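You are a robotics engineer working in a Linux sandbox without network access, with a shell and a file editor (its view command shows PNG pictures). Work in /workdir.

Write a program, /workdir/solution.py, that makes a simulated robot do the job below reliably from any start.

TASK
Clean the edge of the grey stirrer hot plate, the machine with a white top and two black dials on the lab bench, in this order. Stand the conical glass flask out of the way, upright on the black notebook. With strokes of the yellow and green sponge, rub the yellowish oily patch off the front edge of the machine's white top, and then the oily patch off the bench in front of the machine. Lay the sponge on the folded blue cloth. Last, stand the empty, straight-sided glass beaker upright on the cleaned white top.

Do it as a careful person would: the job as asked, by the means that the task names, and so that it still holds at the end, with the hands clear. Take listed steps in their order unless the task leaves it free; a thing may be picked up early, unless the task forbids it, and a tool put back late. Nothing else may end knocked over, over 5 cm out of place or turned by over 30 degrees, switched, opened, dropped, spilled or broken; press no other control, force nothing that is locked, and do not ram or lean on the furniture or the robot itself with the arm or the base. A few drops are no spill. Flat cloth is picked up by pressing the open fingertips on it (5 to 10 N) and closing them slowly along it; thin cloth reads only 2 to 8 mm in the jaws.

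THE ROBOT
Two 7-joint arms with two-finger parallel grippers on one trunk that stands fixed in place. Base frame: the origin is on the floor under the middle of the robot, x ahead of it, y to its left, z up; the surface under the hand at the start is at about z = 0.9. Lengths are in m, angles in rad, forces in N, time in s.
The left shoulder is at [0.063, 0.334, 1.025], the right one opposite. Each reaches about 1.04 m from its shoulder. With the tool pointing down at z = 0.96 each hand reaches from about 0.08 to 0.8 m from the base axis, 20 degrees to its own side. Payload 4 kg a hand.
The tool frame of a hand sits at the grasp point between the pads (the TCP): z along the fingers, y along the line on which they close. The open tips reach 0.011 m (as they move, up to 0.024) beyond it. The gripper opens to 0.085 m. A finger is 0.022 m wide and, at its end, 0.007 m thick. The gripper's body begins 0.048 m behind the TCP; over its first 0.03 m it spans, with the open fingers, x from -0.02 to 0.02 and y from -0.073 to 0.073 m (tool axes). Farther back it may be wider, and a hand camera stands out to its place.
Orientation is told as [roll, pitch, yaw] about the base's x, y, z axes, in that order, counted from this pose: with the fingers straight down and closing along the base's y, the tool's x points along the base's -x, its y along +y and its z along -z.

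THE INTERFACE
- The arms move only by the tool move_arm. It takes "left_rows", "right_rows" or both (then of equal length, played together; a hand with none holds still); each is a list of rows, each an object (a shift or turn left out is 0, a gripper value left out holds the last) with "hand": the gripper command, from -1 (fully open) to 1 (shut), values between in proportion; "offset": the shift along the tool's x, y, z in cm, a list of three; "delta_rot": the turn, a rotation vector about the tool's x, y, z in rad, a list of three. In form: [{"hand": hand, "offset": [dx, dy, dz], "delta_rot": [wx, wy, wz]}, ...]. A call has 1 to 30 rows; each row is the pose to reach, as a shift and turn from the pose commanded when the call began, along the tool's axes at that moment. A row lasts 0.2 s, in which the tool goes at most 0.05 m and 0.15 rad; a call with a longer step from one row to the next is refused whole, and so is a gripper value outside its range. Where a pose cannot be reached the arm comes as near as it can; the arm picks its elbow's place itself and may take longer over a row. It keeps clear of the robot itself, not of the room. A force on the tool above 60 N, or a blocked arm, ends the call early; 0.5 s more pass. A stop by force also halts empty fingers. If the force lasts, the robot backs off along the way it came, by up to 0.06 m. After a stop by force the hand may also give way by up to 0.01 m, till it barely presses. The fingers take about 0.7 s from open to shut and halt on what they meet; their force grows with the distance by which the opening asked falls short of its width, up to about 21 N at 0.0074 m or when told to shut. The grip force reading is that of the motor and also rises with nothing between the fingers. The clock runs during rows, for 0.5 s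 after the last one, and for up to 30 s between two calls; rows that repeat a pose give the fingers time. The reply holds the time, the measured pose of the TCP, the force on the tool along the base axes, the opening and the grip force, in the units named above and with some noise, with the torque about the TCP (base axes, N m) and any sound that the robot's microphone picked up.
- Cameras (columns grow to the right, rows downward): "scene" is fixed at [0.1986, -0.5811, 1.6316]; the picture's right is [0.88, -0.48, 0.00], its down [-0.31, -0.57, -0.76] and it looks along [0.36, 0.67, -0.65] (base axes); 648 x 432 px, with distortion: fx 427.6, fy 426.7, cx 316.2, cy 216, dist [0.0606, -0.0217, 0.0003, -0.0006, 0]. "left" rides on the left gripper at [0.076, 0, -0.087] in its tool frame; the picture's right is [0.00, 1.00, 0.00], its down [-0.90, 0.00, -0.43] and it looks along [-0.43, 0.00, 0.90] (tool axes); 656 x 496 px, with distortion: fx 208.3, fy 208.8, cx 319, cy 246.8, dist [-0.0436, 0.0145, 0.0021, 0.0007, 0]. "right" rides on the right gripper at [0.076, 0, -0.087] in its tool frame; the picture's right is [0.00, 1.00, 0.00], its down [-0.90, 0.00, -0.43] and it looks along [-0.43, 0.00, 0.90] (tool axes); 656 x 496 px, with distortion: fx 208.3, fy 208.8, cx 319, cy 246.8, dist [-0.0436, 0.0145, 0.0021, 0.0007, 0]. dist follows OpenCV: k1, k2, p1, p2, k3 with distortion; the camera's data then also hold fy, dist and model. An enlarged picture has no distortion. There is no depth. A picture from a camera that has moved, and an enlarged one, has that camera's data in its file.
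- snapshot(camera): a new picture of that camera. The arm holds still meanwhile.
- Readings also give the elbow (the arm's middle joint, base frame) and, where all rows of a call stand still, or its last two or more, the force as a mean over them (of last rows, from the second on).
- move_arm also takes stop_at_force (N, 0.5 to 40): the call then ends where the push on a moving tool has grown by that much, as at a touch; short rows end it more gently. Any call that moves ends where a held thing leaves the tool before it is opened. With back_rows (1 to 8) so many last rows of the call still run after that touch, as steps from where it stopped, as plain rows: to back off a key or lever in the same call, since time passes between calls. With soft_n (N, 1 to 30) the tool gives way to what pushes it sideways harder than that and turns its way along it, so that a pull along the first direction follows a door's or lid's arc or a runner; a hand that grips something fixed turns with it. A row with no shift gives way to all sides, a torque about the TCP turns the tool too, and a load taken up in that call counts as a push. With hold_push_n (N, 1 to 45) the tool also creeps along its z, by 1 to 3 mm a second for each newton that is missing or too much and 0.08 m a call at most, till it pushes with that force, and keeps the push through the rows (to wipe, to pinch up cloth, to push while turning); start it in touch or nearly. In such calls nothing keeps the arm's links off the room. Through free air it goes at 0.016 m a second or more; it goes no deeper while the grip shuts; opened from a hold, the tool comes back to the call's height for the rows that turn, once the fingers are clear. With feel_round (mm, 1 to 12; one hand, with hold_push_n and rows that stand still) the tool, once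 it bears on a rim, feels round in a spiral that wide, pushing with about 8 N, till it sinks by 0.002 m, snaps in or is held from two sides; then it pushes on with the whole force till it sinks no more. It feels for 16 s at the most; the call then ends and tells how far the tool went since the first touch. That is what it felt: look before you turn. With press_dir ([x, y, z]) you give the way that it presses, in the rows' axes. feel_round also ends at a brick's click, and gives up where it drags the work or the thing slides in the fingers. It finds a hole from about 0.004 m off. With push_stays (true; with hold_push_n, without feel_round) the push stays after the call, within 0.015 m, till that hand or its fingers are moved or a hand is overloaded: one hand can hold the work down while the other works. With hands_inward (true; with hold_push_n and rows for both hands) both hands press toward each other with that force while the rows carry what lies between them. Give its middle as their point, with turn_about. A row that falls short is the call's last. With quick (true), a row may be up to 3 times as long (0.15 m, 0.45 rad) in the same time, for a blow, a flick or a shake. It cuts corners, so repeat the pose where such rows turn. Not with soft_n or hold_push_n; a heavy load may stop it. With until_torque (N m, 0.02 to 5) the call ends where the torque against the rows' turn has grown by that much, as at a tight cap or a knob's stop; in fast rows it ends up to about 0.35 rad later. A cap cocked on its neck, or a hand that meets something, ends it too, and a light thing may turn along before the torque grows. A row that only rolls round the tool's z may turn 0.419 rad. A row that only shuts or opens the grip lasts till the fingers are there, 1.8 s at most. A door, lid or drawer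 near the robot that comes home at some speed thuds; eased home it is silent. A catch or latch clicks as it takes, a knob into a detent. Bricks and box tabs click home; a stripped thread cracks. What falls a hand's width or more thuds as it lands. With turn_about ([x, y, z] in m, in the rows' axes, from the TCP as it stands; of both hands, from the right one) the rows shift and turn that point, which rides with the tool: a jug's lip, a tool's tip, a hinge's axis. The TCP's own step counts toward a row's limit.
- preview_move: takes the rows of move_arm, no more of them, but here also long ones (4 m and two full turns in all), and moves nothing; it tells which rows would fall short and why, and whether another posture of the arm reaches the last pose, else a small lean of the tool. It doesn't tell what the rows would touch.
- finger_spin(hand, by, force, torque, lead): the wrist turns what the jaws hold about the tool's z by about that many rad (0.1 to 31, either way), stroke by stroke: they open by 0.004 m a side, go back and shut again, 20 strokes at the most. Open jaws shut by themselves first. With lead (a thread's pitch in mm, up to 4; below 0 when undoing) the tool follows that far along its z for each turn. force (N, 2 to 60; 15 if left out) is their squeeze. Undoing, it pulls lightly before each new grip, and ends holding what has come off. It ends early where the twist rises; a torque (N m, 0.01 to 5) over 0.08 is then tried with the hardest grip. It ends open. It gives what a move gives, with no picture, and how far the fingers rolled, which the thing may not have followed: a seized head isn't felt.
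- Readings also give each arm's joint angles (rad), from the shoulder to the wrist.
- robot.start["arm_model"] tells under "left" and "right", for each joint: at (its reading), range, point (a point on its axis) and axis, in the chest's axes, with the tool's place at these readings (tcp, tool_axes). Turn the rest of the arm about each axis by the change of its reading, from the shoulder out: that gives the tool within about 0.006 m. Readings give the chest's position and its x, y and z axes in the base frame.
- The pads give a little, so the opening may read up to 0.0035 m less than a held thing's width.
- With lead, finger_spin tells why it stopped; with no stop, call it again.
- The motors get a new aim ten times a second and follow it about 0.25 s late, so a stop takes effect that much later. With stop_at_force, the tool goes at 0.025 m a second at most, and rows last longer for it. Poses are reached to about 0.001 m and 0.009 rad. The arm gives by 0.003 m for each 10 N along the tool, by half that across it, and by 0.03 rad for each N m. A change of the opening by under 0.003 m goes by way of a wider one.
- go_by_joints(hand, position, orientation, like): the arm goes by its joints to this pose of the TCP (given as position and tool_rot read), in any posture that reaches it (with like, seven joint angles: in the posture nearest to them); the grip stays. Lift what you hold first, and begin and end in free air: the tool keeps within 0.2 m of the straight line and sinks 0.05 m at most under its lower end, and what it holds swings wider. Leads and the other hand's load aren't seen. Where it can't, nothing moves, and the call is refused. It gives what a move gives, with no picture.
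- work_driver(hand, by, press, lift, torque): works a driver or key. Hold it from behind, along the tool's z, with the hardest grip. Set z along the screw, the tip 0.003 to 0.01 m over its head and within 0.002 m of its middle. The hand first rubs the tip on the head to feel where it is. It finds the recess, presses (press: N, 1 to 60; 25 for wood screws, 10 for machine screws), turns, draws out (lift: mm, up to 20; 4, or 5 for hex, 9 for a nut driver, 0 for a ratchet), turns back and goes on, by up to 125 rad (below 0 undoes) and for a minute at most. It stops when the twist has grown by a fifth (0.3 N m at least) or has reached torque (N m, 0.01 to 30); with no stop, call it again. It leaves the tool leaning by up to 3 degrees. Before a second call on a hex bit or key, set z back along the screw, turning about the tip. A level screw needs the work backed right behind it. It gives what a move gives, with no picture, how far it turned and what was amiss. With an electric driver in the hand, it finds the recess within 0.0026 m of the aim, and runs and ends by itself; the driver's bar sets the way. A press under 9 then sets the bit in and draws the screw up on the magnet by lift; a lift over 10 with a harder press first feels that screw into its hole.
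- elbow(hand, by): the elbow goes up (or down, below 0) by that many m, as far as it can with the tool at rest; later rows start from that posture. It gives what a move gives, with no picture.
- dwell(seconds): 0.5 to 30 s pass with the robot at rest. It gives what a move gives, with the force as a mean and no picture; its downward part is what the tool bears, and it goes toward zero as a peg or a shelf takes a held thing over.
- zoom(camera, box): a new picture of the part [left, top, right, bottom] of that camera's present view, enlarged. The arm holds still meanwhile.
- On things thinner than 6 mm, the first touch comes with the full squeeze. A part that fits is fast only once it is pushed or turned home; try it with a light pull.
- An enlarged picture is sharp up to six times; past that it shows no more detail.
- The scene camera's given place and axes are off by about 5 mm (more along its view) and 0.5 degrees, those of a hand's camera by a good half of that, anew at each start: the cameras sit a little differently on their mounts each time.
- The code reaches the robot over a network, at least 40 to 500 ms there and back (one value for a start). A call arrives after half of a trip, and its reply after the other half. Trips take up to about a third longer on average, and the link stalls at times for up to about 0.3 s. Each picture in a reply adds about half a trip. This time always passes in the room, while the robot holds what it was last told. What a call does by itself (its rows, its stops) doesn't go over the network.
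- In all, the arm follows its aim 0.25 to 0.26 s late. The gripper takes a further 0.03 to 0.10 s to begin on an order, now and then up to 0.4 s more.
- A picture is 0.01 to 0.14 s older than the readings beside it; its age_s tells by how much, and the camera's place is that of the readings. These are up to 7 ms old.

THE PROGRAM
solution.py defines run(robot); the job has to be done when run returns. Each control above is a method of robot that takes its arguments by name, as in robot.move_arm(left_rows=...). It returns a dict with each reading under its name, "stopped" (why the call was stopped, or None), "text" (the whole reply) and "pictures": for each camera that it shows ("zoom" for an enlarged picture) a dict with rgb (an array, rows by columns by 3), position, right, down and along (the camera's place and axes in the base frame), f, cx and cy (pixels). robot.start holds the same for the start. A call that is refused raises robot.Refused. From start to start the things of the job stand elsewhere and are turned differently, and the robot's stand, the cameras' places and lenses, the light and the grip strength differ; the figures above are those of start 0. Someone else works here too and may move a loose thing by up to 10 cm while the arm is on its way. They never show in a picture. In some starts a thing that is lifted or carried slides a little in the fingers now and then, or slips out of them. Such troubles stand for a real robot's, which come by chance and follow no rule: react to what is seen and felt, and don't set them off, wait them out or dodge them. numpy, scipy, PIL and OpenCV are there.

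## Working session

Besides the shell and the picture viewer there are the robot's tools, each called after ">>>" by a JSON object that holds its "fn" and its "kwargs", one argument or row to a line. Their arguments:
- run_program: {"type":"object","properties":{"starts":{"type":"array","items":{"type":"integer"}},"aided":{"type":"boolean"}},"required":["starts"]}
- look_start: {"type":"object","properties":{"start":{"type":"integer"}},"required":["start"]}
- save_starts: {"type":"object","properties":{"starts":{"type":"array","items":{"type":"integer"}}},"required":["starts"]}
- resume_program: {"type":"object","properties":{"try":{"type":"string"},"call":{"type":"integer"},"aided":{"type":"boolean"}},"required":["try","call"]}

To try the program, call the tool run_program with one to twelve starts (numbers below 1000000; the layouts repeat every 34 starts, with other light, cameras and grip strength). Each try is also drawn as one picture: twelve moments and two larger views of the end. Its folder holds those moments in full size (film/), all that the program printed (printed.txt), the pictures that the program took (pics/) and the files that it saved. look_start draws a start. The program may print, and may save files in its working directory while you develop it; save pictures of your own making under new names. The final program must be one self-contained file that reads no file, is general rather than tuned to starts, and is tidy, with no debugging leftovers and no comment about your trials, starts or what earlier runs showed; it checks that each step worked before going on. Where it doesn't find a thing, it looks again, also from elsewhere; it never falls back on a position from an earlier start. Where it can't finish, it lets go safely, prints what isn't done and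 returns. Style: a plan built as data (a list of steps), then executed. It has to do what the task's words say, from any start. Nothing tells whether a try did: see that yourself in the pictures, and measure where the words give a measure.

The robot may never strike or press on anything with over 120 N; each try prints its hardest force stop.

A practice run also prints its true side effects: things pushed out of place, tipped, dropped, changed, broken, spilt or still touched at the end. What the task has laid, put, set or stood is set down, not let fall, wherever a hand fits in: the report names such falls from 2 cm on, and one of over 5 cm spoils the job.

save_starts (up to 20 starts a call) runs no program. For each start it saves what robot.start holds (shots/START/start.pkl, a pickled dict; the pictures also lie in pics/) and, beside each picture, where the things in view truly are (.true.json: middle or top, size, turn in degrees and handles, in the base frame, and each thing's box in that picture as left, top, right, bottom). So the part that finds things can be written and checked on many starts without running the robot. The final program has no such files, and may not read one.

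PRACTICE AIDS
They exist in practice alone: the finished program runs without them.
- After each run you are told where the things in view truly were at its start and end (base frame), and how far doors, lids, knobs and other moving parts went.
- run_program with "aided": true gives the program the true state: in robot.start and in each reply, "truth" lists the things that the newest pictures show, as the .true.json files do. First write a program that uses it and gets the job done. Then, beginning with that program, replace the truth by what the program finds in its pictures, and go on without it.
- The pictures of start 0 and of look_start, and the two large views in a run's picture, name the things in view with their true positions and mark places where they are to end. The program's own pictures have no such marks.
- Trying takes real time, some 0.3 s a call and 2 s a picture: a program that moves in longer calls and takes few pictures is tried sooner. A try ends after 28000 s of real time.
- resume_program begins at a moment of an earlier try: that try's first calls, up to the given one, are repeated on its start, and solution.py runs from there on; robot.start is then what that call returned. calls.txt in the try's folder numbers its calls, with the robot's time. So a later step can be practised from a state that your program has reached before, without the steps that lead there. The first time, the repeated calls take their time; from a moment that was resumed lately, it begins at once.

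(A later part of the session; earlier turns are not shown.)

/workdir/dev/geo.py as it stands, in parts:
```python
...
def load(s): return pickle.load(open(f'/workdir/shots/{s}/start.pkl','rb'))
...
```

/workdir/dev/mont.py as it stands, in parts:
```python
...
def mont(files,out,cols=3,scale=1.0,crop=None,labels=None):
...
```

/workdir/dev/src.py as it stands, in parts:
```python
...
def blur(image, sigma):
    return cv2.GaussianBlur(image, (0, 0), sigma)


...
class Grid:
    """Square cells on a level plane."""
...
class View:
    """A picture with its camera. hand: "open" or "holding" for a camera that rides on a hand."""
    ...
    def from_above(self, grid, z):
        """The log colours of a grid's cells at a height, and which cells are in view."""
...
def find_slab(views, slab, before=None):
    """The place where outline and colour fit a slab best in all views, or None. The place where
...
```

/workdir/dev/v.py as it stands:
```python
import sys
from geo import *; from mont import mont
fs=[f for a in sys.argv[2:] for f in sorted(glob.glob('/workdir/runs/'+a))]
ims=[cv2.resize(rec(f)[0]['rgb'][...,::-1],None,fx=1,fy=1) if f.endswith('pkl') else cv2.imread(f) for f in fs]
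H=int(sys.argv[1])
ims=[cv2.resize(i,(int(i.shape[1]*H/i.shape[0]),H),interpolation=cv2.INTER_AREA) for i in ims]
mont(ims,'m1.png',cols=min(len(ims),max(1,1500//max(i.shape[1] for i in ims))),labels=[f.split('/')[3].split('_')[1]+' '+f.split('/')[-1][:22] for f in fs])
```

>>> {"fn": "run_program", "kwargs": {
  "starts": [55,56,57,68,69,70,71,72]
}}

```text
start 55: the program ran to its end; ended at 325 s after 182 calls; force stops 0; side effects: none; picture: runs/020_start55/film.png
truly, at the start (base frame, m): conical flask middle [0.595, 0.157, 1.072], turned 85.0 degrees; notebook middle [0.47, -0.21, 0.906], turned 90.0 degrees; sponge middle [0.401, -0.039, 0.916]; folded cleaning cloth middle [0.69, -0.06, 0.91], turned 90.0 degrees; lab beaker middle [0.34, 0.346, 0.947], turned 90.0 degrees; stirrer plate heat dial middle [0.471, 0.215, 0.95], turned to 270.0 degrees (shut 270.0, open 0.0); stirrer plate stir dial middle [0.471, 0.125, 0.95], turned to 0.0 degrees (shut 0.0, open 180.0); lab balance side door middle [0.568, 0.339, 1.091], slid to 0.0 (shut 0.0, open 0.108); lab balance tare button middle [0.423, 0.378, 0.951], slid to -0.0 (shut 0.0, open 0.002); stirring rod middle [0.318, -0.25, 0.903], turned -87.0 degrees; stirrer plate middle [0.613, 0.17, 0.95], turned -90.0 degrees; balance pan middle [0.568, 0.44, 0.993], turned 90.0 degrees; measuring cylinder middle [0.668, -0.22, 1.025], turned -90.0 degrees; lab balance middle [0.543, 0.44, 1.055], turned -90.0 degrees
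truly, at the end (base frame, m): conical flask middle [0.463, -0.207, 0.985], turned 62.0 degrees; notebook middle [0.47, -0.21, 0.906], turned 90.0 degrees; sponge middle [0.684, -0.055, 0.936]; folded cleaning cloth middle [0.69, -0.06, 0.91], turned 90.0 degrees; lab beaker middle [0.627, 0.168, 1.047], turned 111.0 degrees; plate top [0.628, 0.17, 1.0], turned -90.0 degrees; lab balance side door middle [0.568, 0.339, 1.091], slid to 0.0 (shut 0.0, open 0.108); lab balance tare button middle [0.423, 0.378, 0.951], slid to -0.0 (shut 0.0, open 0.002); stirrer plate heat dial middle [0.471, 0.215, 0.95], turned to 270.0 degrees (shut 270.0, open 0.0); stirring rod middle [0.318, -0.25, 0.903], turned -87.0 degrees; balance pan middle [0.568, 0.44, 0.993], turned 90.0 degrees; lab balance middle [0.543, 0.44, 1.055], turned -90.0 degrees; measuring cylinder middle [0.668, -0.22, 1.025], turned -90.0 degrees; stirrer plate stir dial middle [0.471, 0.125, 0.95], turned to 0.0 degrees (shut 0.0, open 180.0); test tube rack middle [0.478, -0.44, 0.937], turned -90.0 degrees
truly, parts that move: stirrer plate heat dial turns from 270 (shut) to 0 (open) degrees: 270 at the start, 270 to 270 on the way, 270 at the end; stirrer plate stir dial turns from 0 (shut) to 180 (open) degrees: 0 at the start, 0 to 0 on the way, 0 at the end; lab balance side door slides from 0 (shut) to 108 (open) mm: 0 at the start, 0 to 0 on the way, 0 at the end; lab balance tare button slides from 0 (shut) to 2 (open) mm: -0 at the start, -0 to -0 on the way, -0 at the end; right lab bench gas tap turns from 0 (shut) to 88 (open) degrees: 0 at the start, 0 to 0 on the way, 0 at the end; top lab bench drawer slides from 0 (shut) to 525 (open) mm: 0 at the start, 0 to 0 on the way, 0 at the end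; second lab bench drawer slides from 0 (shut) to 525 (open) mm: 0 at the start, 0 to 0 on the way, 0 at the end; socket switch turns from -7 (shut) to 7 (open) degrees: -7 at the start, -7 to -7 on the way, -7 at the end
All steps are done.

start 56: the program ran to its end; ended at 391 s after 225 calls; force stops 0; side effects: none; picture: runs/020_start56/film.png
truly, at the start (base frame, m): conical flask middle [0.658, 0.12, 1.072], turned 90.0 degrees; notebook middle [0.497, -0.215, 0.906], turned -176.0 degrees; sponge middle [0.638, -0.069, 0.916]; folded cleaning cloth middle [0.812, -0.117, 0.91], turned -126.0 degrees; lab beaker middle [0.39, 0.296, 0.947], turned 90.0 degrees; plate top [0.678, 0.12, 1.0], turned -90.0 degrees; stirrer plate heat dial middle [0.521, 0.165, 0.95], turned to 270.0 degrees (shut 270.0, open 0.0); stirrer plate stir dial middle [0.521, 0.075, 0.95], turned to 0.0 degrees (shut 0.0, open 180.0); lab balance side door middle [0.618, 0.289, 1.091], slid to 0.0 (shut 0.0, open 0.108); lab balance tare button middle [0.473, 0.328, 0.951], slid to -0.0 (shut 0.0, open 0.002); stirring rod middle [0.368, -0.3, 0.903], turned -87.0 degrees; stirrer plate middle [0.663, 0.12, 0.95], turned -90.0 degrees; balance pan middle [0.618, 0.39, 0.993], turned 90.0 degrees; lab balance middle [0.593, 0.39, 1.055], turned -90.0 degrees; measuring cylinder middle [0.718, -0.27, 1.025], turned -90.0 degrees
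truly, at the end (base frame, m): conical flask middle [0.492, -0.214, 0.985], turned 68.0 degrees; notebook middle [0.497, -0.215, 0.906], turned -176.0 degrees; sponge middle [0.813, -0.118, 0.936]; folded cleaning cloth middle [0.812, -0.117, 0.91], turned -126.0 degrees; lab beaker middle [0.682, 0.12, 1.047], turned 116.0 degrees; plate top [0.678, 0.12, 1.0], turned -90.0 degrees; lab balance tare button middle [0.473, 0.328, 0.951], slid to -0.0 (shut 0.0, open 0.002); lab balance side door middle [0.618, 0.289, 1.091], slid to 0.0 (shut 0.0, open 0.108); stirring rod middle [0.368, -0.3, 0.903], turned -87.0 degrees; balance pan middle [0.618, 0.39, 0.993], turned 90.0 degrees; stirrer plate heat dial middle [0.521, 0.165, 0.95], turned to 270.0 degrees (shut 270.0, open 0.0); lab balance middle [0.593, 0.39, 1.055], turned -90.0 degrees; measuring cylinder middle [0.718, -0.27, 1.025], turned -90.0 degrees
truly, parts that move: stirrer plate heat dial turns from 270 (shut) to 0 (open) degrees: 270 at the start, 270 to 270 on the way, 270 at the end; stirrer plate stir dial turns from 0 (shut) to 180 (open) degrees: 0 at the start, 0 to 0 on the way, 0 at the end; lab balance side door slides from 0 (shut) to 108 (open) mm: 0 at the start, 0 to 0 on the way, 0 at the end; lab balance tare button slides from 0 (shut) to 2 (open) mm: -0 at the start, -0 to -0 on the way, -0 at the end; right lab bench gas tap turns from 0 (shut) to 88 (open) degrees: 0 at the start, 0 to 0 on the way, 0 at the end; top lab bench drawer slides from 0 (shut) to 525 (open) mm: 0 at the start, 0 to 0 on the way, 0 at the end; second lab bench drawer slides from 0 (shut) to 525 (open) mm: 0 at the start, 0 to 0 on the way, 0 at the end; socket switch turns from -7 (shut) to 7 (open)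 degrees: -7 at the start, -7 to -7 on the way, -7 at the end
Could not stand the beaker on the white top: the beaker slid down in the fingers.
All steps are done.

start 57: the program ran to its end; ended at 443 s after 280 calls; force stops 0; side effects: none; picture: runs/020_start57/film.png
truly, at the start (base frame, m): conical flask middle [0.673, 0.162, 1.072], turned 84.0 degrees; notebook middle [0.52, -0.21, 0.906], turned 90.0 degrees; sponge middle [0.455, 0.019, 0.916]; folded cleaning cloth middle [0.793, -0.057, 0.91], turned -113.0 degrees; lab beaker middle [0.458, 0.264, 0.947], turned -81.0 degrees; plate top [0.678, 0.17, 1.0], turned -90.0 degrees; stirrer plate heat dial middle [0.521, 0.215, 0.95], turned to 270.0 degrees (shut 270.0, open 0.0); stirrer plate stir dial middle [0.521, 0.125, 0.95], turned to 0.0 degrees (shut 0.0, open 180.0); lab balance tare button middle [0.473, 0.378, 0.951], slid to -0.0 (shut 0.0, open 0.002); stirring rod middle [0.368, -0.25, 0.903], turned -87.0 degrees; lab balance side door middle [0.618, 0.339, 1.091], slid to 0.0 (shut 0.0, open 0.108); stirrer plate middle [0.662, 0.17, 0.95], turned -90.0 degrees; balance pan middle [0.618, 0.44, 0.993], turned 90.0 degrees; measuring cylinder middle [0.718, -0.22, 1.025], turned -90.0 degrees
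truly, at the end (base frame, m): conical flask middle [0.515, -0.204, 0.985], turned 61.0 degrees; notebook middle [0.52, -0.21, 0.906], turned 90.0 degrees; sponge middle [0.775, -0.06, 0.936]; folded cleaning cloth middle [0.793, -0.057, 0.91], turned -113.0 degrees; lab beaker middle [0.672, 0.175, 1.047], turned -67.0 degrees; plate top [0.678, 0.17, 1.0], turned -90.0 degrees; lab balance tare button middle [0.473, 0.378, 0.951], slid to -0.0 (shut 0.0, open 0.002); lab balance side door middle [0.618, 0.339, 1.091], slid to 0.0 (shut 0.0, open 0.108); stirring rod middle [0.368, -0.25, 0.903], turned -87.0 degrees; stirrer plate heat dial middle [0.521, 0.215, 0.95], turned to 270.0 degrees (shut 270.0, open 0.0); balance pan middle [0.618, 0.44, 0.993], turned 90.0 degrees; lab balance middle [0.593, 0.44, 1.055], turned -90.0 degrees; stirrer plate stir dial middle [0.521, 0.125, 0.95], turned to 0.0 degrees (shut 0.0, open 180.0); measuring cylinder middle [0.718, -0.22, 1.025], turned -90.0 degrees; test tube rack middle [0.528, -0.44, 0.937], turned -90.0 degrees
truly, parts that move: stirrer plate heat dial turns from 270 (shut) to 0 (open) degrees: 270 at the start, 270 to 270 on the way, 270 at the end; stirrer plate stir dial turns from 0 (shut) to 180 (open) degrees: 0 at the start, 0 to 0 on the way, 0 at the end; lab balance tare button slides from 0 (shut) to 2 (open) mm: -0 at the start, -0 to -0 on the way, -0 at the end; lab balance side door slides from 0 (shut) to 108 (open) mm: 0 at the start, 0 to 0 on the way, 0 at the end; right lab bench gas tap turns from 0 (shut) to 88 (open) degrees: 0 at the start, 0 to 0 on the way, 0 at the end; socket switch turns from -7 (shut) to 7 (open) degrees: -7 at the start, -7 to -7 on the way, -7 at the end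; second socket switch turns from -7 (shut) to 7 (open) degrees: 7 at the start, 7 to 7 on the way, 7 at the end; top lab bench drawer slides from 0 (shut) to 525 (open) mm: 0 at the start, 0 to 0 on the way, 0 at the end
Could not stand the flask on the notebook: the flask slid down in the fingers.
Could not stand the beaker on the white top: the beaker slid down in the fingers.
All steps are done.

start 68: the program ran to its end; ended at 392 s after 191 calls; force stops 0; side effects: none; picture: runs/020_start68/film.png
truly, at the start (base frame, m): conical flask middle [0.596, 0.156, 1.072], turned 4.0 degrees; notebook middle [0.47, -0.21, 0.906], turned 90.0 degrees; sponge middle [0.401, 0.008, 0.916]; folded cleaning cloth middle [0.69, -0.06, 0.91], turned 90.0 degrees; lab beaker middle [0.34, 0.346, 0.947], turned 90.0 degrees; plate top [0.628, 0.17, 1.0], turned -90.0 degrees; lab balance side door middle [0.568, 0.339, 1.091], slid to 0.0 (shut 0.0, open 0.108); stirrer plate heat dial middle [0.471, 0.215, 0.95], turned to 270.0 degrees (shut 270.0, open 0.0); stirring rod middle [0.318, -0.25, 0.903], turned -87.0 degrees; stirrer plate stir dial middle [0.471, 0.125, 0.95], turned to 0.0 degrees (shut 0.0, open 180.0); lab balance tare button middle [0.423, 0.378, 0.951], slid to -0.0 (shut 0.0, open 0.002); measuring cylinder middle [0.668, -0.22, 1.025], turned -90.0 degrees; stirrer plate middle [0.613, 0.17, 0.95], turned -90.0 degrees; balance pan middle [0.568, 0.44, 0.993], turned 90.0 degrees; lab balance middle [0.543, 0.44, 1.055], turned -90.0 degrees; test tube rack middle [0.478, -0.44, 0.937], turned -90.0 degrees
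truly, at the end (base frame, m): conical flask middle [0.469, -0.206, 0.985], turned -20.0 degrees; notebook middle [0.47, -0.21, 0.906], turned 90.0 degrees; sponge middle [0.677, -0.062, 0.936]; folded cleaning cloth middle [0.69, -0.059, 0.91], turned 90.0 degrees; lab beaker middle [0.627, 0.169, 1.047], turned 30.0 degrees; plate top [0.628, 0.17, 1.0], turned -90.0 degrees; lab balance side door middle [0.568, 0.339, 1.091], slid to 0.0 (shut 0.0, open 0.108); lab balance tare button middle [0.423, 0.378, 0.951], slid to -0.0 (shut 0.0, open 0.002); stirrer plate heat dial middle [0.471, 0.215, 0.95], turned to 270.0 degrees (shut 270.0, open 0.0); stirring rod middle [0.318, -0.25, 0.903], turned -87.0 degrees; balance pan middle [0.568, 0.44, 0.993], turned 90.0 degrees; lab balance middle [0.543, 0.44, 1.055], turned -90.0 degrees; measuring cylinder middle [0.668, -0.22, 1.025], turned -90.0 degrees; stirrer plate stir dial middle [0.471, 0.125, 0.95], turned to 0.0 degrees (shut 0.0, open 180.0); test tube rack middle [0.478, -0.44, 0.937], turned -90.0 degrees
truly, parts that move: lab balance side door slides from 0 (shut) to 108 (open) mm: 0 at the start, 0 to 0 on the way, 0 at the end; stirrer plate heat dial turns from 270 (shut) to 0 (open) degrees: 270 at the start, 270 to 270 on the way, 270 at the end; stirrer plate stir dial turns from 0 (shut) to 180 (open) degrees: 0 at the start, 0 to 0 on the way, 0 at the end; lab balance tare button slides from 0 (shut) to 2 (open) mm: -0 at the start, -0 to -0 on the way, -0 at the end; right lab bench gas tap turns from 0 (shut) to 88 (open) degrees: 0 at the start, 0 to 0 on the way, 0 at the end; top lab bench drawer slides from 0 (shut) to 525 (open) mm: 0 at the start, 0 to 0 on the way, 0 at the end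; second lab bench drawer slides from 0 (shut) to 525 (open) mm: 0 at the start, 0 to 0 on the way, 0 at the end; socket switch turns from -7 (shut) to 7 (open) degrees: -7 at the start, -7 to -7 on the way, -7 at the end
All steps are done.

start 69: the program ran to its end; ended at 456 s after 224 calls; force stops 0; side effects: none; picture: runs/020_start69/film.png
truly, at the start (base frame, m): conical flask middle [0.608, 0.07, 1.072], turned 90.0 degrees; notebook middle [0.44, -0.306, 0.906], turned -171.0 degrees; sponge middle [0.516, -0.117, 0.916]; folded cleaning cloth middle [0.69, -0.16, 0.91], turned 90.0 degrees; lab beaker middle [0.336, 0.161, 0.947], turned -16.0 degrees; plate top [0.628, 0.07, 1.0], turned -90.0 degrees; lab balance side door middle [0.568, 0.239, 1.091], slid to 0.0 (shut 0.0, open 0.108); stirrer plate heat dial middle [0.471, 0.115, 0.95], turned to 270.0 degrees (shut 270.0, open 0.0); lab balance tare button middle [0.423, 0.278, 0.951], slid to -0.0 (shut 0.0, open 0.002); stirrer plate stir dial middle [0.471, 0.025, 0.95], turned to 0.0 degrees (shut 0.0, open 180.0); stirring rod middle [0.318, -0.35, 0.903], turned -87.0 degrees; balance pan middle [0.568, 0.34, 0.993], turned 90.0 degrees; stirrer plate middle [0.613, 0.07, 0.95], turned -90.0 degrees; lab balance middle [0.543, 0.34, 1.055], turned -90.0 degrees; measuring cylinder middle [0.668, -0.32, 1.025], turned -90.0 degrees
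truly, at the end (base frame, m): conical flask middle [0.436, -0.302, 0.985], turned 59.0 degrees; notebook middle [0.44, -0.306, 0.906], turned -171.0 degrees; sponge middle [0.675, -0.155, 0.936]; folded cleaning cloth middle [0.69, -0.16, 0.91], turned 90.0 degrees; lab beaker middle [0.622, 0.07, 1.047], turned -10.0 degrees; plate top [0.628, 0.07, 1.0], turned -90.0 degrees; lab balance side door middle [0.568, 0.239, 1.091], slid to 0.0 (shut 0.0, open 0.108); lab balance tare button middle [0.423, 0.278, 0.951], slid to -0.0 (shut 0.0, open 0.002); balance pan middle [0.568, 0.34, 0.993], turned 90.0 degrees; lab balance middle [0.543, 0.34, 1.055], turned -90.0 degrees; stirrer plate stir dial middle [0.471, 0.025, 0.95], turned to 0.0 degrees (shut 0.0, open 180.0); stirring rod middle [0.318, -0.35, 0.903], turned -87.0 degrees; measuring cylinder middle [0.668, -0.32, 1.025], turned -90.0 degrees; stirrer plate heat dial middle [0.471, 0.115, 0.95], turned to 270.0 degrees (shut 270.0, open 0.0)
truly, parts that move: lab balance side door slides from 0 (shut) to 108 (open) mm: 0 at the start, 0 to 0 on the way, 0 at the end; stirrer plate heat dial turns from 270 (shut) to 0 (open) degrees: 270 at the start, 270 to 270 on the way, 270 at the end; lab balance tare button slides from 0 (shut) to 2 (open) mm: -0 at the start, -0 to -0 on the way, -0 at the end; stirrer plate stir dial turns from 0 (shut) to 180 (open) degrees: 0 at the start, 0 to 0 on the way, 0 at the end; right lab bench gas tap turns from 0 (shut) to 88 (open) degrees: 0 at the start, 0 to 0 on the way, 0 at the end; top lab bench drawer slides from 0 (shut) to 525 (open) mm: 0 at the start, 0 to 0 on the way, 0 at the end; second lab bench drawer slides from 0 (shut) to 525 (open) mm: 0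 at the start, 0 to 0 on the way, 0 at the end; socket switch turns from -7 (shut) to 7 (open) degrees: -7 at the start, -7 to -7 on the way, -7 at the end
All steps are done.

start 70: the program ran to its end; ended at 412 s after 210 calls; force stops 0; side effects: none; picture: runs/020_start70/film.png
truly, at the start (base frame, m): conical flask middle [0.545, 0.107, 1.072], turned -120.0 degrees; notebook middle [0.424, -0.219, 0.906], turned 12.0 degrees; sponge middle [0.357, -0.007, 0.916]; folded cleaning cloth middle [0.711, -0.096, 0.915], turned 89.0 degrees; lab beaker middle [0.342, 0.217, 0.947], turned -110.0 degrees; lab balance side door middle [0.518, 0.289, 1.091], slid to 0.0 (shut 0.0, open 0.108); stirrer plate heat dial middle [0.421, 0.165, 0.95], turned to 270.0 degrees (shut 270.0, open 0.0); stirrer plate stir dial middle [0.421, 0.075, 0.95], turned to 0.0 degrees (shut 0.0, open 180.0); lab balance tare button middle [0.373, 0.328, 0.951], slid to -0.0 (shut 0.0, open 0.002); stirrer plate middle [0.563, 0.12, 0.95], turned -90.0 degrees; balance pan middle [0.518, 0.39, 0.993], turned 90.0 degrees; measuring cylinder middle [0.618, -0.27, 1.025], turned -90.0 degrees; stirring rod middle [0.268, -0.3, 0.903], turned -87.0 degrees; lab balance middle [0.493, 0.39, 1.055], turned -90.0 degrees
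truly, at the end (base frame, m): conical flask middle [0.427, -0.217, 0.985], turned -145.0 degrees; notebook middle [0.424, -0.219, 0.906], turned 12.0 degrees; sponge middle [0.702, -0.099, 0.936]; folded cleaning cloth middle [0.711, -0.096, 0.915], turned 89.0 degrees; lab beaker middle [0.579, 0.118, 1.047], turned -68.0 degrees; plate top [0.578, 0.12, 1.0], turned -90.0 degrees; lab balance side door middle [0.518, 0.289, 1.091], slid to 0.0 (shut 0.0, open 0.108); lab balance tare button middle [0.373, 0.328, 0.951], slid to -0.0 (shut 0.0, open 0.002); balance pan middle [0.518, 0.39, 0.993], turned 90.0 degrees; lab balance middle [0.493, 0.39, 1.055], turned -90.0 degrees; measuring cylinder middle [0.618, -0.27, 1.025], turned -90.0 degrees; stirrer plate heat dial middle [0.421, 0.165, 0.95], turned to 270.0 degrees (shut 270.0, open 0.0); stirring rod middle [0.268, -0.3, 0.903], turned -87.0 degrees; stirrer plate stir dial middle [0.421, 0.075, 0.95], turned to 0.0 degrees (shut 0.0, open 180.0); test tube middle [0.817, -0.221, 1.299], turned 158.0 degrees; test tube middle [0.817, -0.251, 1.299], turned 158.0 degrees
truly, parts that move: lab balance side door slides from 0 (shut) to 108 (open) mm: 0 at the start, 0 to 0 on the way, 0 at the end; stirrer plate heat dial turns from 270 (shut) to 0 (open) degrees: 270 at the start, 270 to 270 on the way, 270 at the end; stirrer plate stir dial turns from 0 (shut) to 180 (open) degrees: 0 at the start, 0 to 0 on the way, 0 at the end; lab balance tare button slides from 0 (shut) to 2 (open) mm: -0 at the start, -0 to -0 on the way, -0 at the end; right lab bench gas tap turns from 0 (shut) to 88 (open) degrees: 0 at the start, 0 to 0 on the way, 0 at the end; top lab bench drawer slides from 0 (shut) to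 525 (open) mm: 0 at the start, 0 to 0 on the way, 0 at the end; socket switch turns from -7 (shut) to 7 (open) degrees: -7 at the start, -7 to -7 on the way, -7 at the end; second socket switch turns from -7 (shut) to 7 (open) degrees: 7 at the start, 7 to 7 on the way, 7 at the end
All steps are done.

start 71: the program ran to its end; ended at 318 s after 188 calls; force stops 0; side effects: none; picture: runs/020_start71/film.png
truly, at the start (base frame, m): conical flask middle [0.619, 0.167, 1.072], turned 144.0 degrees; notebook middle [0.47, -0.21, 0.906], turned 90.0 degrees; sponge middle [0.557, -0.006, 0.916]; folded cleaning cloth middle [0.748, -0.047, 0.91], turned -85.0 degrees; lab beaker middle [0.34, 0.346, 0.947], turned 90.0 degrees; lab balance side door middle [0.568, 0.339, 1.091], slid to 0.0 (shut 0.0, open 0.108); stirrer plate stir dial middle [0.471, 0.125, 0.95], turned to 0.0 degrees (shut 0.0, open 180.0); stirrer plate heat dial middle [0.471, 0.215, 0.95], turned to 270.0 degrees (shut 270.0, open 0.0); stirring rod middle [0.318, -0.25, 0.903], turned -87.0 degrees; lab balance tare button middle [0.423, 0.378, 0.951], slid to -0.0 (shut 0.0, open 0.002); measuring cylinder middle [0.668, -0.22, 1.025], turned -90.0 degrees; stirrer plate middle [0.612, 0.17, 0.95], turned -90.0 degrees; balance pan middle [0.568, 0.44, 0.993], turned 90.0 degrees; lab balance middle [0.543, 0.44, 1.055], turned -90.0 degrees
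truly, at the end (base frame, m): conical flask middle [0.472, -0.204, 0.985], turned 120.0 degrees; notebook middle [0.47, -0.21, 0.906], turned 90.0 degrees; sponge middle [0.744, -0.045, 0.936]; folded cleaning cloth middle [0.748, -0.047, 0.91], turned -85.0 degrees; lab beaker middle [0.623, 0.168, 1.047], turned 29.0 degrees; plate top [0.628, 0.17, 1.0], turned -90.0 degrees; lab balance side door middle [0.568, 0.339, 1.091], slid to 0.0 (shut 0.0, open 0.108); lab balance tare button middle [0.423, 0.378, 0.951], slid to -0.0 (shut 0.0, open 0.002); stirrer plate heat dial middle [0.471, 0.215, 0.95], turned to 270.0 degrees (shut 270.0, open 0.0); stirring rod middle [0.318, -0.25, 0.903], turned -87.0 degrees; balance pan middle [0.568, 0.44, 0.993], turned 90.0 degrees; lab balance middle [0.543, 0.44, 1.055], turned -90.0 degrees; measuring cylinder middle [0.668, -0.22, 1.025], turned -90.0 degrees; stirrer plate stir dial middle [0.471, 0.125, 0.95], turned to 0.0 degrees (shut 0.0, open 180.0); test tube rack middle [0.478, -0.44, 0.937], turned -90.0 degrees
truly, parts that move: lab balance side door slides from 0 (shut) to 108 (open) mm: 0 at the start, 0 to 0 on the way, 0 at the end; stirrer plate stir dial turns from 0 (shut) to 180 (open) degrees: 0 at the start, 0 to 0 on the way, 0 at the end; stirrer plate heat dial turns from 270 (shut) to 0 (open) degrees: 270 at the start, 270 to 270 on the way, 270 at the end; lab balance tare button slides from 0 (shut) to 2 (open) mm: -0 at the start, -0 to -0 on the way, -0 at the end; right lab bench gas tap turns from 0 (shut) to 88 (open) degrees: 0 at the start, 0 to 0 on the way, 0 at the end; second socket switch turns from -7 (shut) to 7 (open) degrees: 7 at the start, 7 to 7 on the way, 7 at the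 end; top lab bench drawer slides from 0 (shut) to 525 (open) mm: 0 at the start, 0 to 0 on the way, 0 at the end; second lab bench drawer slides from 0 (shut) to 525 (open) mm: 0 at the start, 0 to 0 on the way, 0 at the end
All steps are done.

start 72: the program ran to its end; ended at 388 s after 205 calls; force stops 0; side effects: none; picture: runs/020_start72/film.png
truly, at the start (base frame, m): conical flask middle [0.597, 0.121, 1.072], turned -146.0 degrees; notebook middle [0.47, -0.26, 0.906], turned 90.0 degrees; sponge middle [0.441, -0.068, 0.916]; folded cleaning cloth middle [0.69, -0.11, 0.91], turned 90.0 degrees; lab beaker middle [0.342, 0.202, 0.947], turned -172.0 degrees; plate top [0.628, 0.12, 1.0], turned -90.0 degrees; lab balance side door middle [0.568, 0.289, 1.091], slid to 0.0 (shut 0.0, open 0.108); stirrer plate heat dial middle [0.471, 0.165, 0.95], turned to 270.0 degrees (shut 270.0, open 0.0); stirrer plate stir dial middle [0.471, 0.075, 0.95], turned to 0.0 degrees (shut 0.0, open 180.0); lab balance tare button middle [0.423, 0.328, 0.951], slid to -0.0 (shut 0.0, open 0.002); stirring rod middle [0.318, -0.3, 0.903], turned -87.0 degrees; balance pan middle [0.568, 0.39, 0.993], turned 90.0 degrees; stirrer plate middle [0.613, 0.12, 0.95], turned -90.0 degrees; lab balance middle [0.543, 0.39, 1.055], turned -90.0 degrees; measuring cylinder middle [0.668, -0.27, 1.025], turned -90.0 degrees; test tube rack middle [0.478, -0.49, 0.937], turned -90.0 degrees
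truly, at the end (base frame, m): conical flask middle [0.47, -0.254, 0.985], turned -175.0 degrees; notebook middle [0.47, -0.26, 0.906], turned 90.0 degrees; sponge middle [0.671, -0.107, 0.936]; folded cleaning cloth middle [0.69, -0.11, 0.91], turned 90.0 degrees; lab beaker middle [0.631, 0.121, 1.047], turned -167.0 degrees; plate top [0.628, 0.12, 1.0], turned -90.0 degrees; lab balance side door middle [0.568, 0.289, 1.091], slid to 0.0 (shut 0.0, open 0.108); lab balance tare button middle [0.423, 0.328, 0.951], slid to -0.0 (shut 0.0, open 0.002); balance pan middle [0.568, 0.39, 0.993], turned 90.0 degrees; stirring rod middle [0.318, -0.3, 0.903], turned -87.0 degrees; lab balance middle [0.543, 0.39, 1.055], turned -90.0 degrees; stirrer plate heat dial middle [0.471, 0.165, 0.95], turned to 270.0 degrees (shut 270.0, open 0.0); measuring cylinder middle [0.668, -0.27, 1.025], turned -90.0 degrees; stirrer plate stir dial middle [0.471, 0.075, 0.95], turned to 0.0 degrees (shut 0.0, open 180.0)
truly, parts that move: lab balance side door slides from 0 (shut) to 108 (open) mm: 0 at the start, 0 to 0 on the way, 0 at the end; stirrer plate heat dial turns from 270 (shut) to 0 (open) degrees: 270 at the start, 270 to 270 on the way, 270 at the end; stirrer plate stir dial turns from 0 (shut) to 180 (open) degrees: 0 at the start, 0 to 0 on the way, 0 at the end; lab balance tare button slides from 0 (shut) to 2 (open) mm: -0 at the start, -0 to -0 on the way, -0 at the end; right lab bench gas tap turns from 0 (shut) to 88 (open) degrees: 0 at the start, 0 to 0 on the way, 0 at the end; top lab bench drawer slides from 0 (shut) to 525 (open) mm: 0 at the start, 0 to 0 on the way, 0 at the end; second lab bench drawer slides from 0 (shut) to 525 (open) mm: 0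 at the start, 0 to 0 on the way, 0 at the end; socket switch turns from -7 (shut) to 7 (open) degrees: -7 at the start, -7 to -7 on the way, -7 at the end
All steps are done.
```

```bash
cd /workdir; ls runs/020_start56 runs/020_start56/film; ls runs/020_start56/pics | tail -8; cat dev/mont.py
```

```text
runs/020_start56:
calls.txt
film
film.png
pics
printed.txt
solution.py

runs/020_start56/film:
00_0s.png
01_22s.png
02_40s.png
03_60s.png
04_85s.png
05_106s.png
06_143s.png
07_175s.png
08_222s.png
09_281s.png
10_332s.png
11_391s.png
260_left.json
260_left.png
261_right.json
261_right.png
262_zoom.json
262_zoom.png
263_zoom.json
263_zoom.png
import sys,cv2,numpy as np
def mont(files,out,cols=3,scale=1.0,crop=None,labels=None):
    ims=[]
    for i,f in enumerate(files):
        im=cv2.imread(f) if isinstance(f,str) else f
        if crop: im=im[crop[1]:crop[3],crop[0]:crop[2]]
        im=cv2.resize(im,None,fx=scale,fy=scale,interpolation=cv2.INTER_CUBIC if scale>1 else cv2.INTER_AREA).copy()
        if labels: cv2.putText(im,str(labels[i]),(3,14),0,0.5,(0,255,255),1)
        ims.append(im)
    h=max(i.shape[0] for i in ims);w=max(i.shape[1] for i in ims)
    rows=(len(ims)+cols-1)//cols
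    M=np.zeros((rows*h,cols*w,3),np.uint8)
    for k,im in enumerate(ims):
        M[k//cols*h:k//cols*h+im.shape[0],k%cols*w:k%cols*w+im.shape[1]]=im
    cv2.imwrite(out,M)
```

View /workdir/runs/020_start57/film.png

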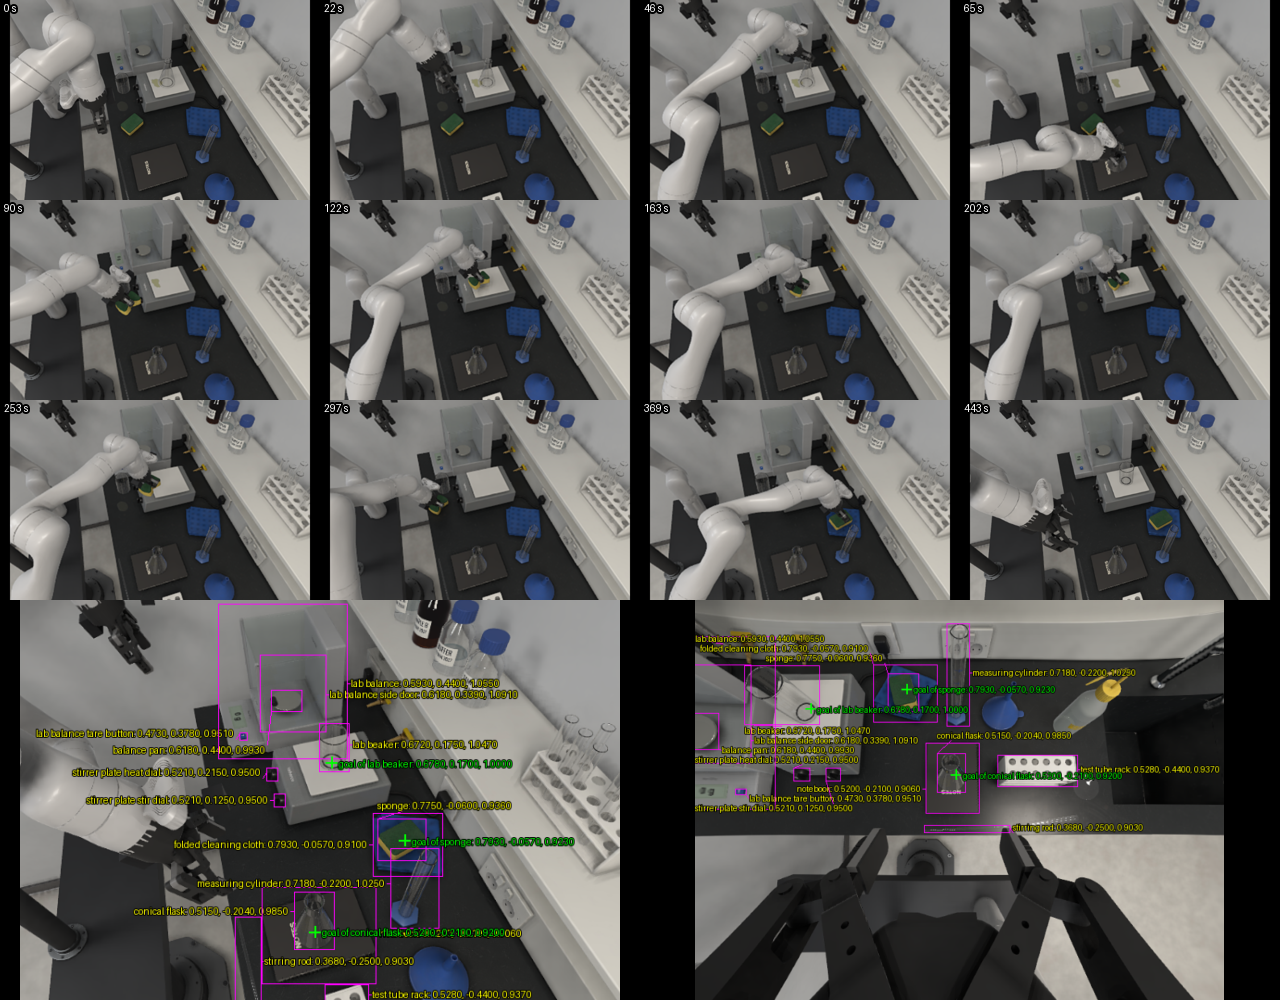

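```bash
cd /workdir/dev; cat ../runs/020_start56/pics/260_left.json; echo; ls ../runs/020_start56/pics | wc -l; ls ../runs/020_start56/pics | head -30; head -12 ../runs/020_start56/calls.txt | cut -c1-150
```

```text
{"position": [0.3415, 0.3498, 1.3675], "right": [-0.0003, -1.0, -0.0029], "down": [-0.9958, 0.0, 0.0916], "along": [-0.0916, 0.0029, -0.9958], "f": 208.3, "cx": 319.0, "cy": 246.8, "fy": 208.8, "dist": [-0.0436, 0.0145, 0.0021, 0.0007, 0], "model": "radial", "age_s": 0.049}
158
000_left.json
000_left.png
000_right.json
000_right.png
000_scene.json
000_scene.png
005_left.json
005_left.png
006_right.json
006_right.png
007_zoom.json
007_zoom.png
008_zoom.json
008_zoom.png
009_zoom.json
009_zoom.png
010_zoom.json
010_zoom.png
011_left.json
011_left.png
012_right.json
012_right.png
013_zoom.json
013_zoom.png
015_zoom.json
015_zoom.png
016_zoom.json
016_zoom.png
017_left.json
017_left.png
1 6.0 s move_arm
2 12.0 s move_arm
3 12.1 s snapshot
4 12.2 s snapshot
5 14.4 s zoom
6 15.7 s zoom
7 15.9 s zoom
8 16.1 s zoom
9 16.3 s snapshot
10 16.4 s snapshot
11 17.0 s zoom
12 17.2 s zoom
```

```bash
cd /workdir/dev; cat > chk.py <<'E'
# before / after of both patches, from the left lookout, for clean (unaided) runs
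import sys,glob,json,cv2,numpy as np; import src_018 as S; from mont import mont
def pic(f):
    p=json.load(open(f[:-3]+'json')); p={k:(np.array(v) if isinstance(v,list) else v) for k,v in p.items()}; p['rgb']=cv2.imread(f)[...,::-1].copy(); return p
ims=[];L=[]
for d in sorted([d for a in sys.argv[1:] for d in glob.glob(f'../runs/{a}_start*')],key=lambda d:(d.split('_')[0],int(d.split('start')[1]))):
    fs=[f for f in sorted(glob.glob(d+'/pics/*_left.png')) if np.linalg.norm(np.array(json.load(open(f[:-3]+'json'))['position'])-[0.3415,0.35,1.3675])<0.03]
    top=S.find_slab([S.View(pic(f),'open') for f in sorted(glob.glob(d+'/pics/00[0-6]_[lr]*.png'))],S.WHITE_TOP)
    row=[]
    for f in (fs[0],fs[-1]):
        v=S.View(pic(f),'open'); col=[]
        for mid,z,half in ((top.xy-(0.03,0),1.0,(0.07,0.1)),(top.xy-(0.25,0.02),0.9,(0.07,0.1))):
            t,_=v.from_above(S.Grid(mid,half,0.001),z); t=S.blur(t,1.0); t=t-np.median(t.reshape(-1,3),0); m=t.mean(2,keepdims=True)
            col.append(np.clip(140*np.exp(m*0.8+3*(t-m)),0,255).astype(np.uint8)[::-1,::-1,::-1])
        row.append(np.vstack(col))
    ims.append(np.pad(np.hstack(row),((0,6),(0,8),(0,0)))); L.append(d.split('_')[1]+' before|after')
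mont(ims,'m1.png',cols=4,scale=0.9,labels=L)
E
python3 chk.py 020
```

```text
(no output)
```

View /workdir/dev/m1.png

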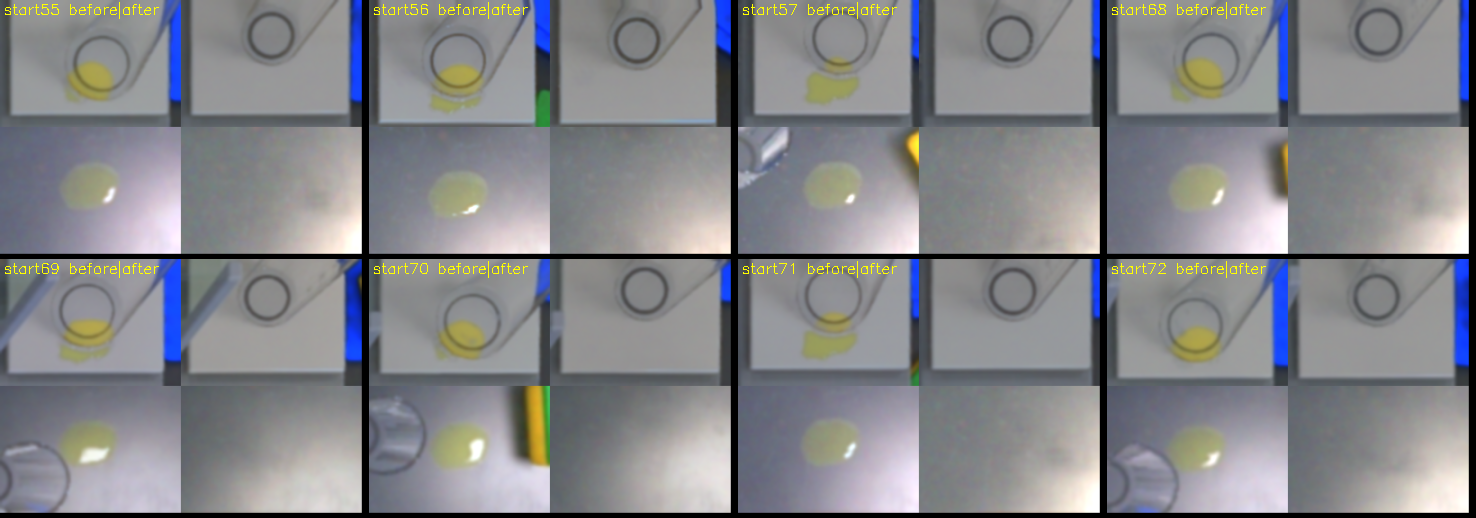

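```bash
cd /workdir/dev; for s in 50 51 52 53 54; do cat ../runs/019_start$s/printed.txt | cut -c1-400; ls ../runs/019_start$s | grep start_ | tr '\n' ' '; echo; done; python3 v.py 230 '019_start50/x_*start*zoom.pkl' '019_start53/x_*start*zoom.pkl' '019_start54/x_*start*zoom.pkl'
```

```text
{'name': 'lab beaker', 'centre': [0.321, 0.117, 0.933], 'size': [0.075, 0.071, 0.095], 'yaw': -14.0, 'tilt': 89, 'foot_top_z': [0.885, 0.982]} -111.76290610879518
x_000_start_left.pkl x_000_start_right.pkl x_000_start_scene.pkl x_034_start_left.pkl x_035_start_right.pkl x_036_start_right.pkl x_037_start_right_zoom.pkl x_038_start_left.pkl x_039_start_left_zoom.pkl x_043_start_left.pkl x_044_start_left_zoom.pkl x_048_start_left.pkl x_049_start_left_zoom.pkl x_053_start_left.pkl x_054_start_left_zoom.pkl x_060_start_left.pkl x_061_start_left_zoom.pkl 
{'name': 'lab beaker', 'centre': [0.315, 0.188, 0.936], 'size': [0.075, 0.071, 0.095], 'yaw': -25.0, 'tilt': 90, 'foot_top_z': [0.884, 0.987]} -108.0465587209681
x_000_start_left.pkl x_000_start_right.pkl x_000_start_scene.pkl x_034_start_left.pkl x_035_start_right.pkl x_036_start_right.pkl x_037_start_right_zoom.pkl x_038_start_left.pkl x_039_start_left_zoom.pkl x_043_start_left.pkl x_044_start_left_zoom.pkl x_048_start_left.pkl x_049_start_left_zoom.pkl x_053_start_left.pkl x_054_start_left_zoom.pkl x_060_start_left.pkl x_061_start_left_zoom.pkl x_070_start_left.pkl x_071_start_left_zoom.pkl 
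{'name': 'lab beaker', 'centre': [0.321, 0.149, 0.933], 'size': [0.075, 0.071, 0.095], 'yaw': -23.0, 'tilt': 89, 'foot_top_z': [0.885, 0.982]} -117.11078418606014
x_000_start_left.pkl x_000_start_right.pkl x_000_start_scene.pkl x_043_start_left.pkl x_044_start_right.pkl x_045_start_right.pkl x_046_start_right_zoom.pkl x_047_start_left.pkl x_048_start_left_zoom.pkl x_052_start_left.pkl x_053_start_left_zoom.pkl x_057_start_left.pkl x_058_start_left_zoom.pkl x_062_start_left.pkl x_063_start_left_zoom.pkl x_069_start_left.pkl x_070_start_left_zoom.pkl 
{'name': 'lab beaker', 'centre': [0.358, 0.139, 0.933], 'size': [0.075, 0.071, 0.095], 'yaw': 120.0, 'tilt': 89, 'foot_top_z': [0.885, 0.982]} -150.09229228341167
x_000_start_left.pkl x_000_start_right.pkl x_000_start_scene.pkl x_034_start_left.pkl x_035_start_right.pkl x_036_start_right.pkl x_037_start_right_zoom.pkl x_038_start_left.pkl x_039_start_left_zoom.pkl x_043_start_left.pkl x_044_start_left_zoom.pkl x_048_start_left.pkl x_049_start_left_zoom.pkl x_053_start_left.pkl x_054_start_left_zoom.pkl x_060_start_left.pkl x_061_start_left_zoom.pkl x_068_start_left.pkl x_069_start_left_zoom.pkl 
{'name': 'lab beaker', 'centre': [0.361, 0.21, 0.935], 'size': [0.075, 0.071, 0.095], 'yaw': 162.0, 'tilt': 89, 'foot_top_z': [0.892, 0.977]} -112.76028338059783
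x_000_start_left.pkl x_000_start_right.pkl x_000_start_scene.pkl x_035_start_left.pkl x_036_start_right.pkl x_037_start_right.pkl x_038_start_right_zoom.pkl x_039_start_left.pkl x_040_start_left_zoom.pkl x_044_start_left.pkl x_045_start_left_zoom.pkl x_049_start_left.pkl x_050_start_left_zoom.pkl x_054_start_left.pkl x_055_start_left_zoom.pkl x_061_start_left.pkl x_062_start_left_zoom.pkl 
```

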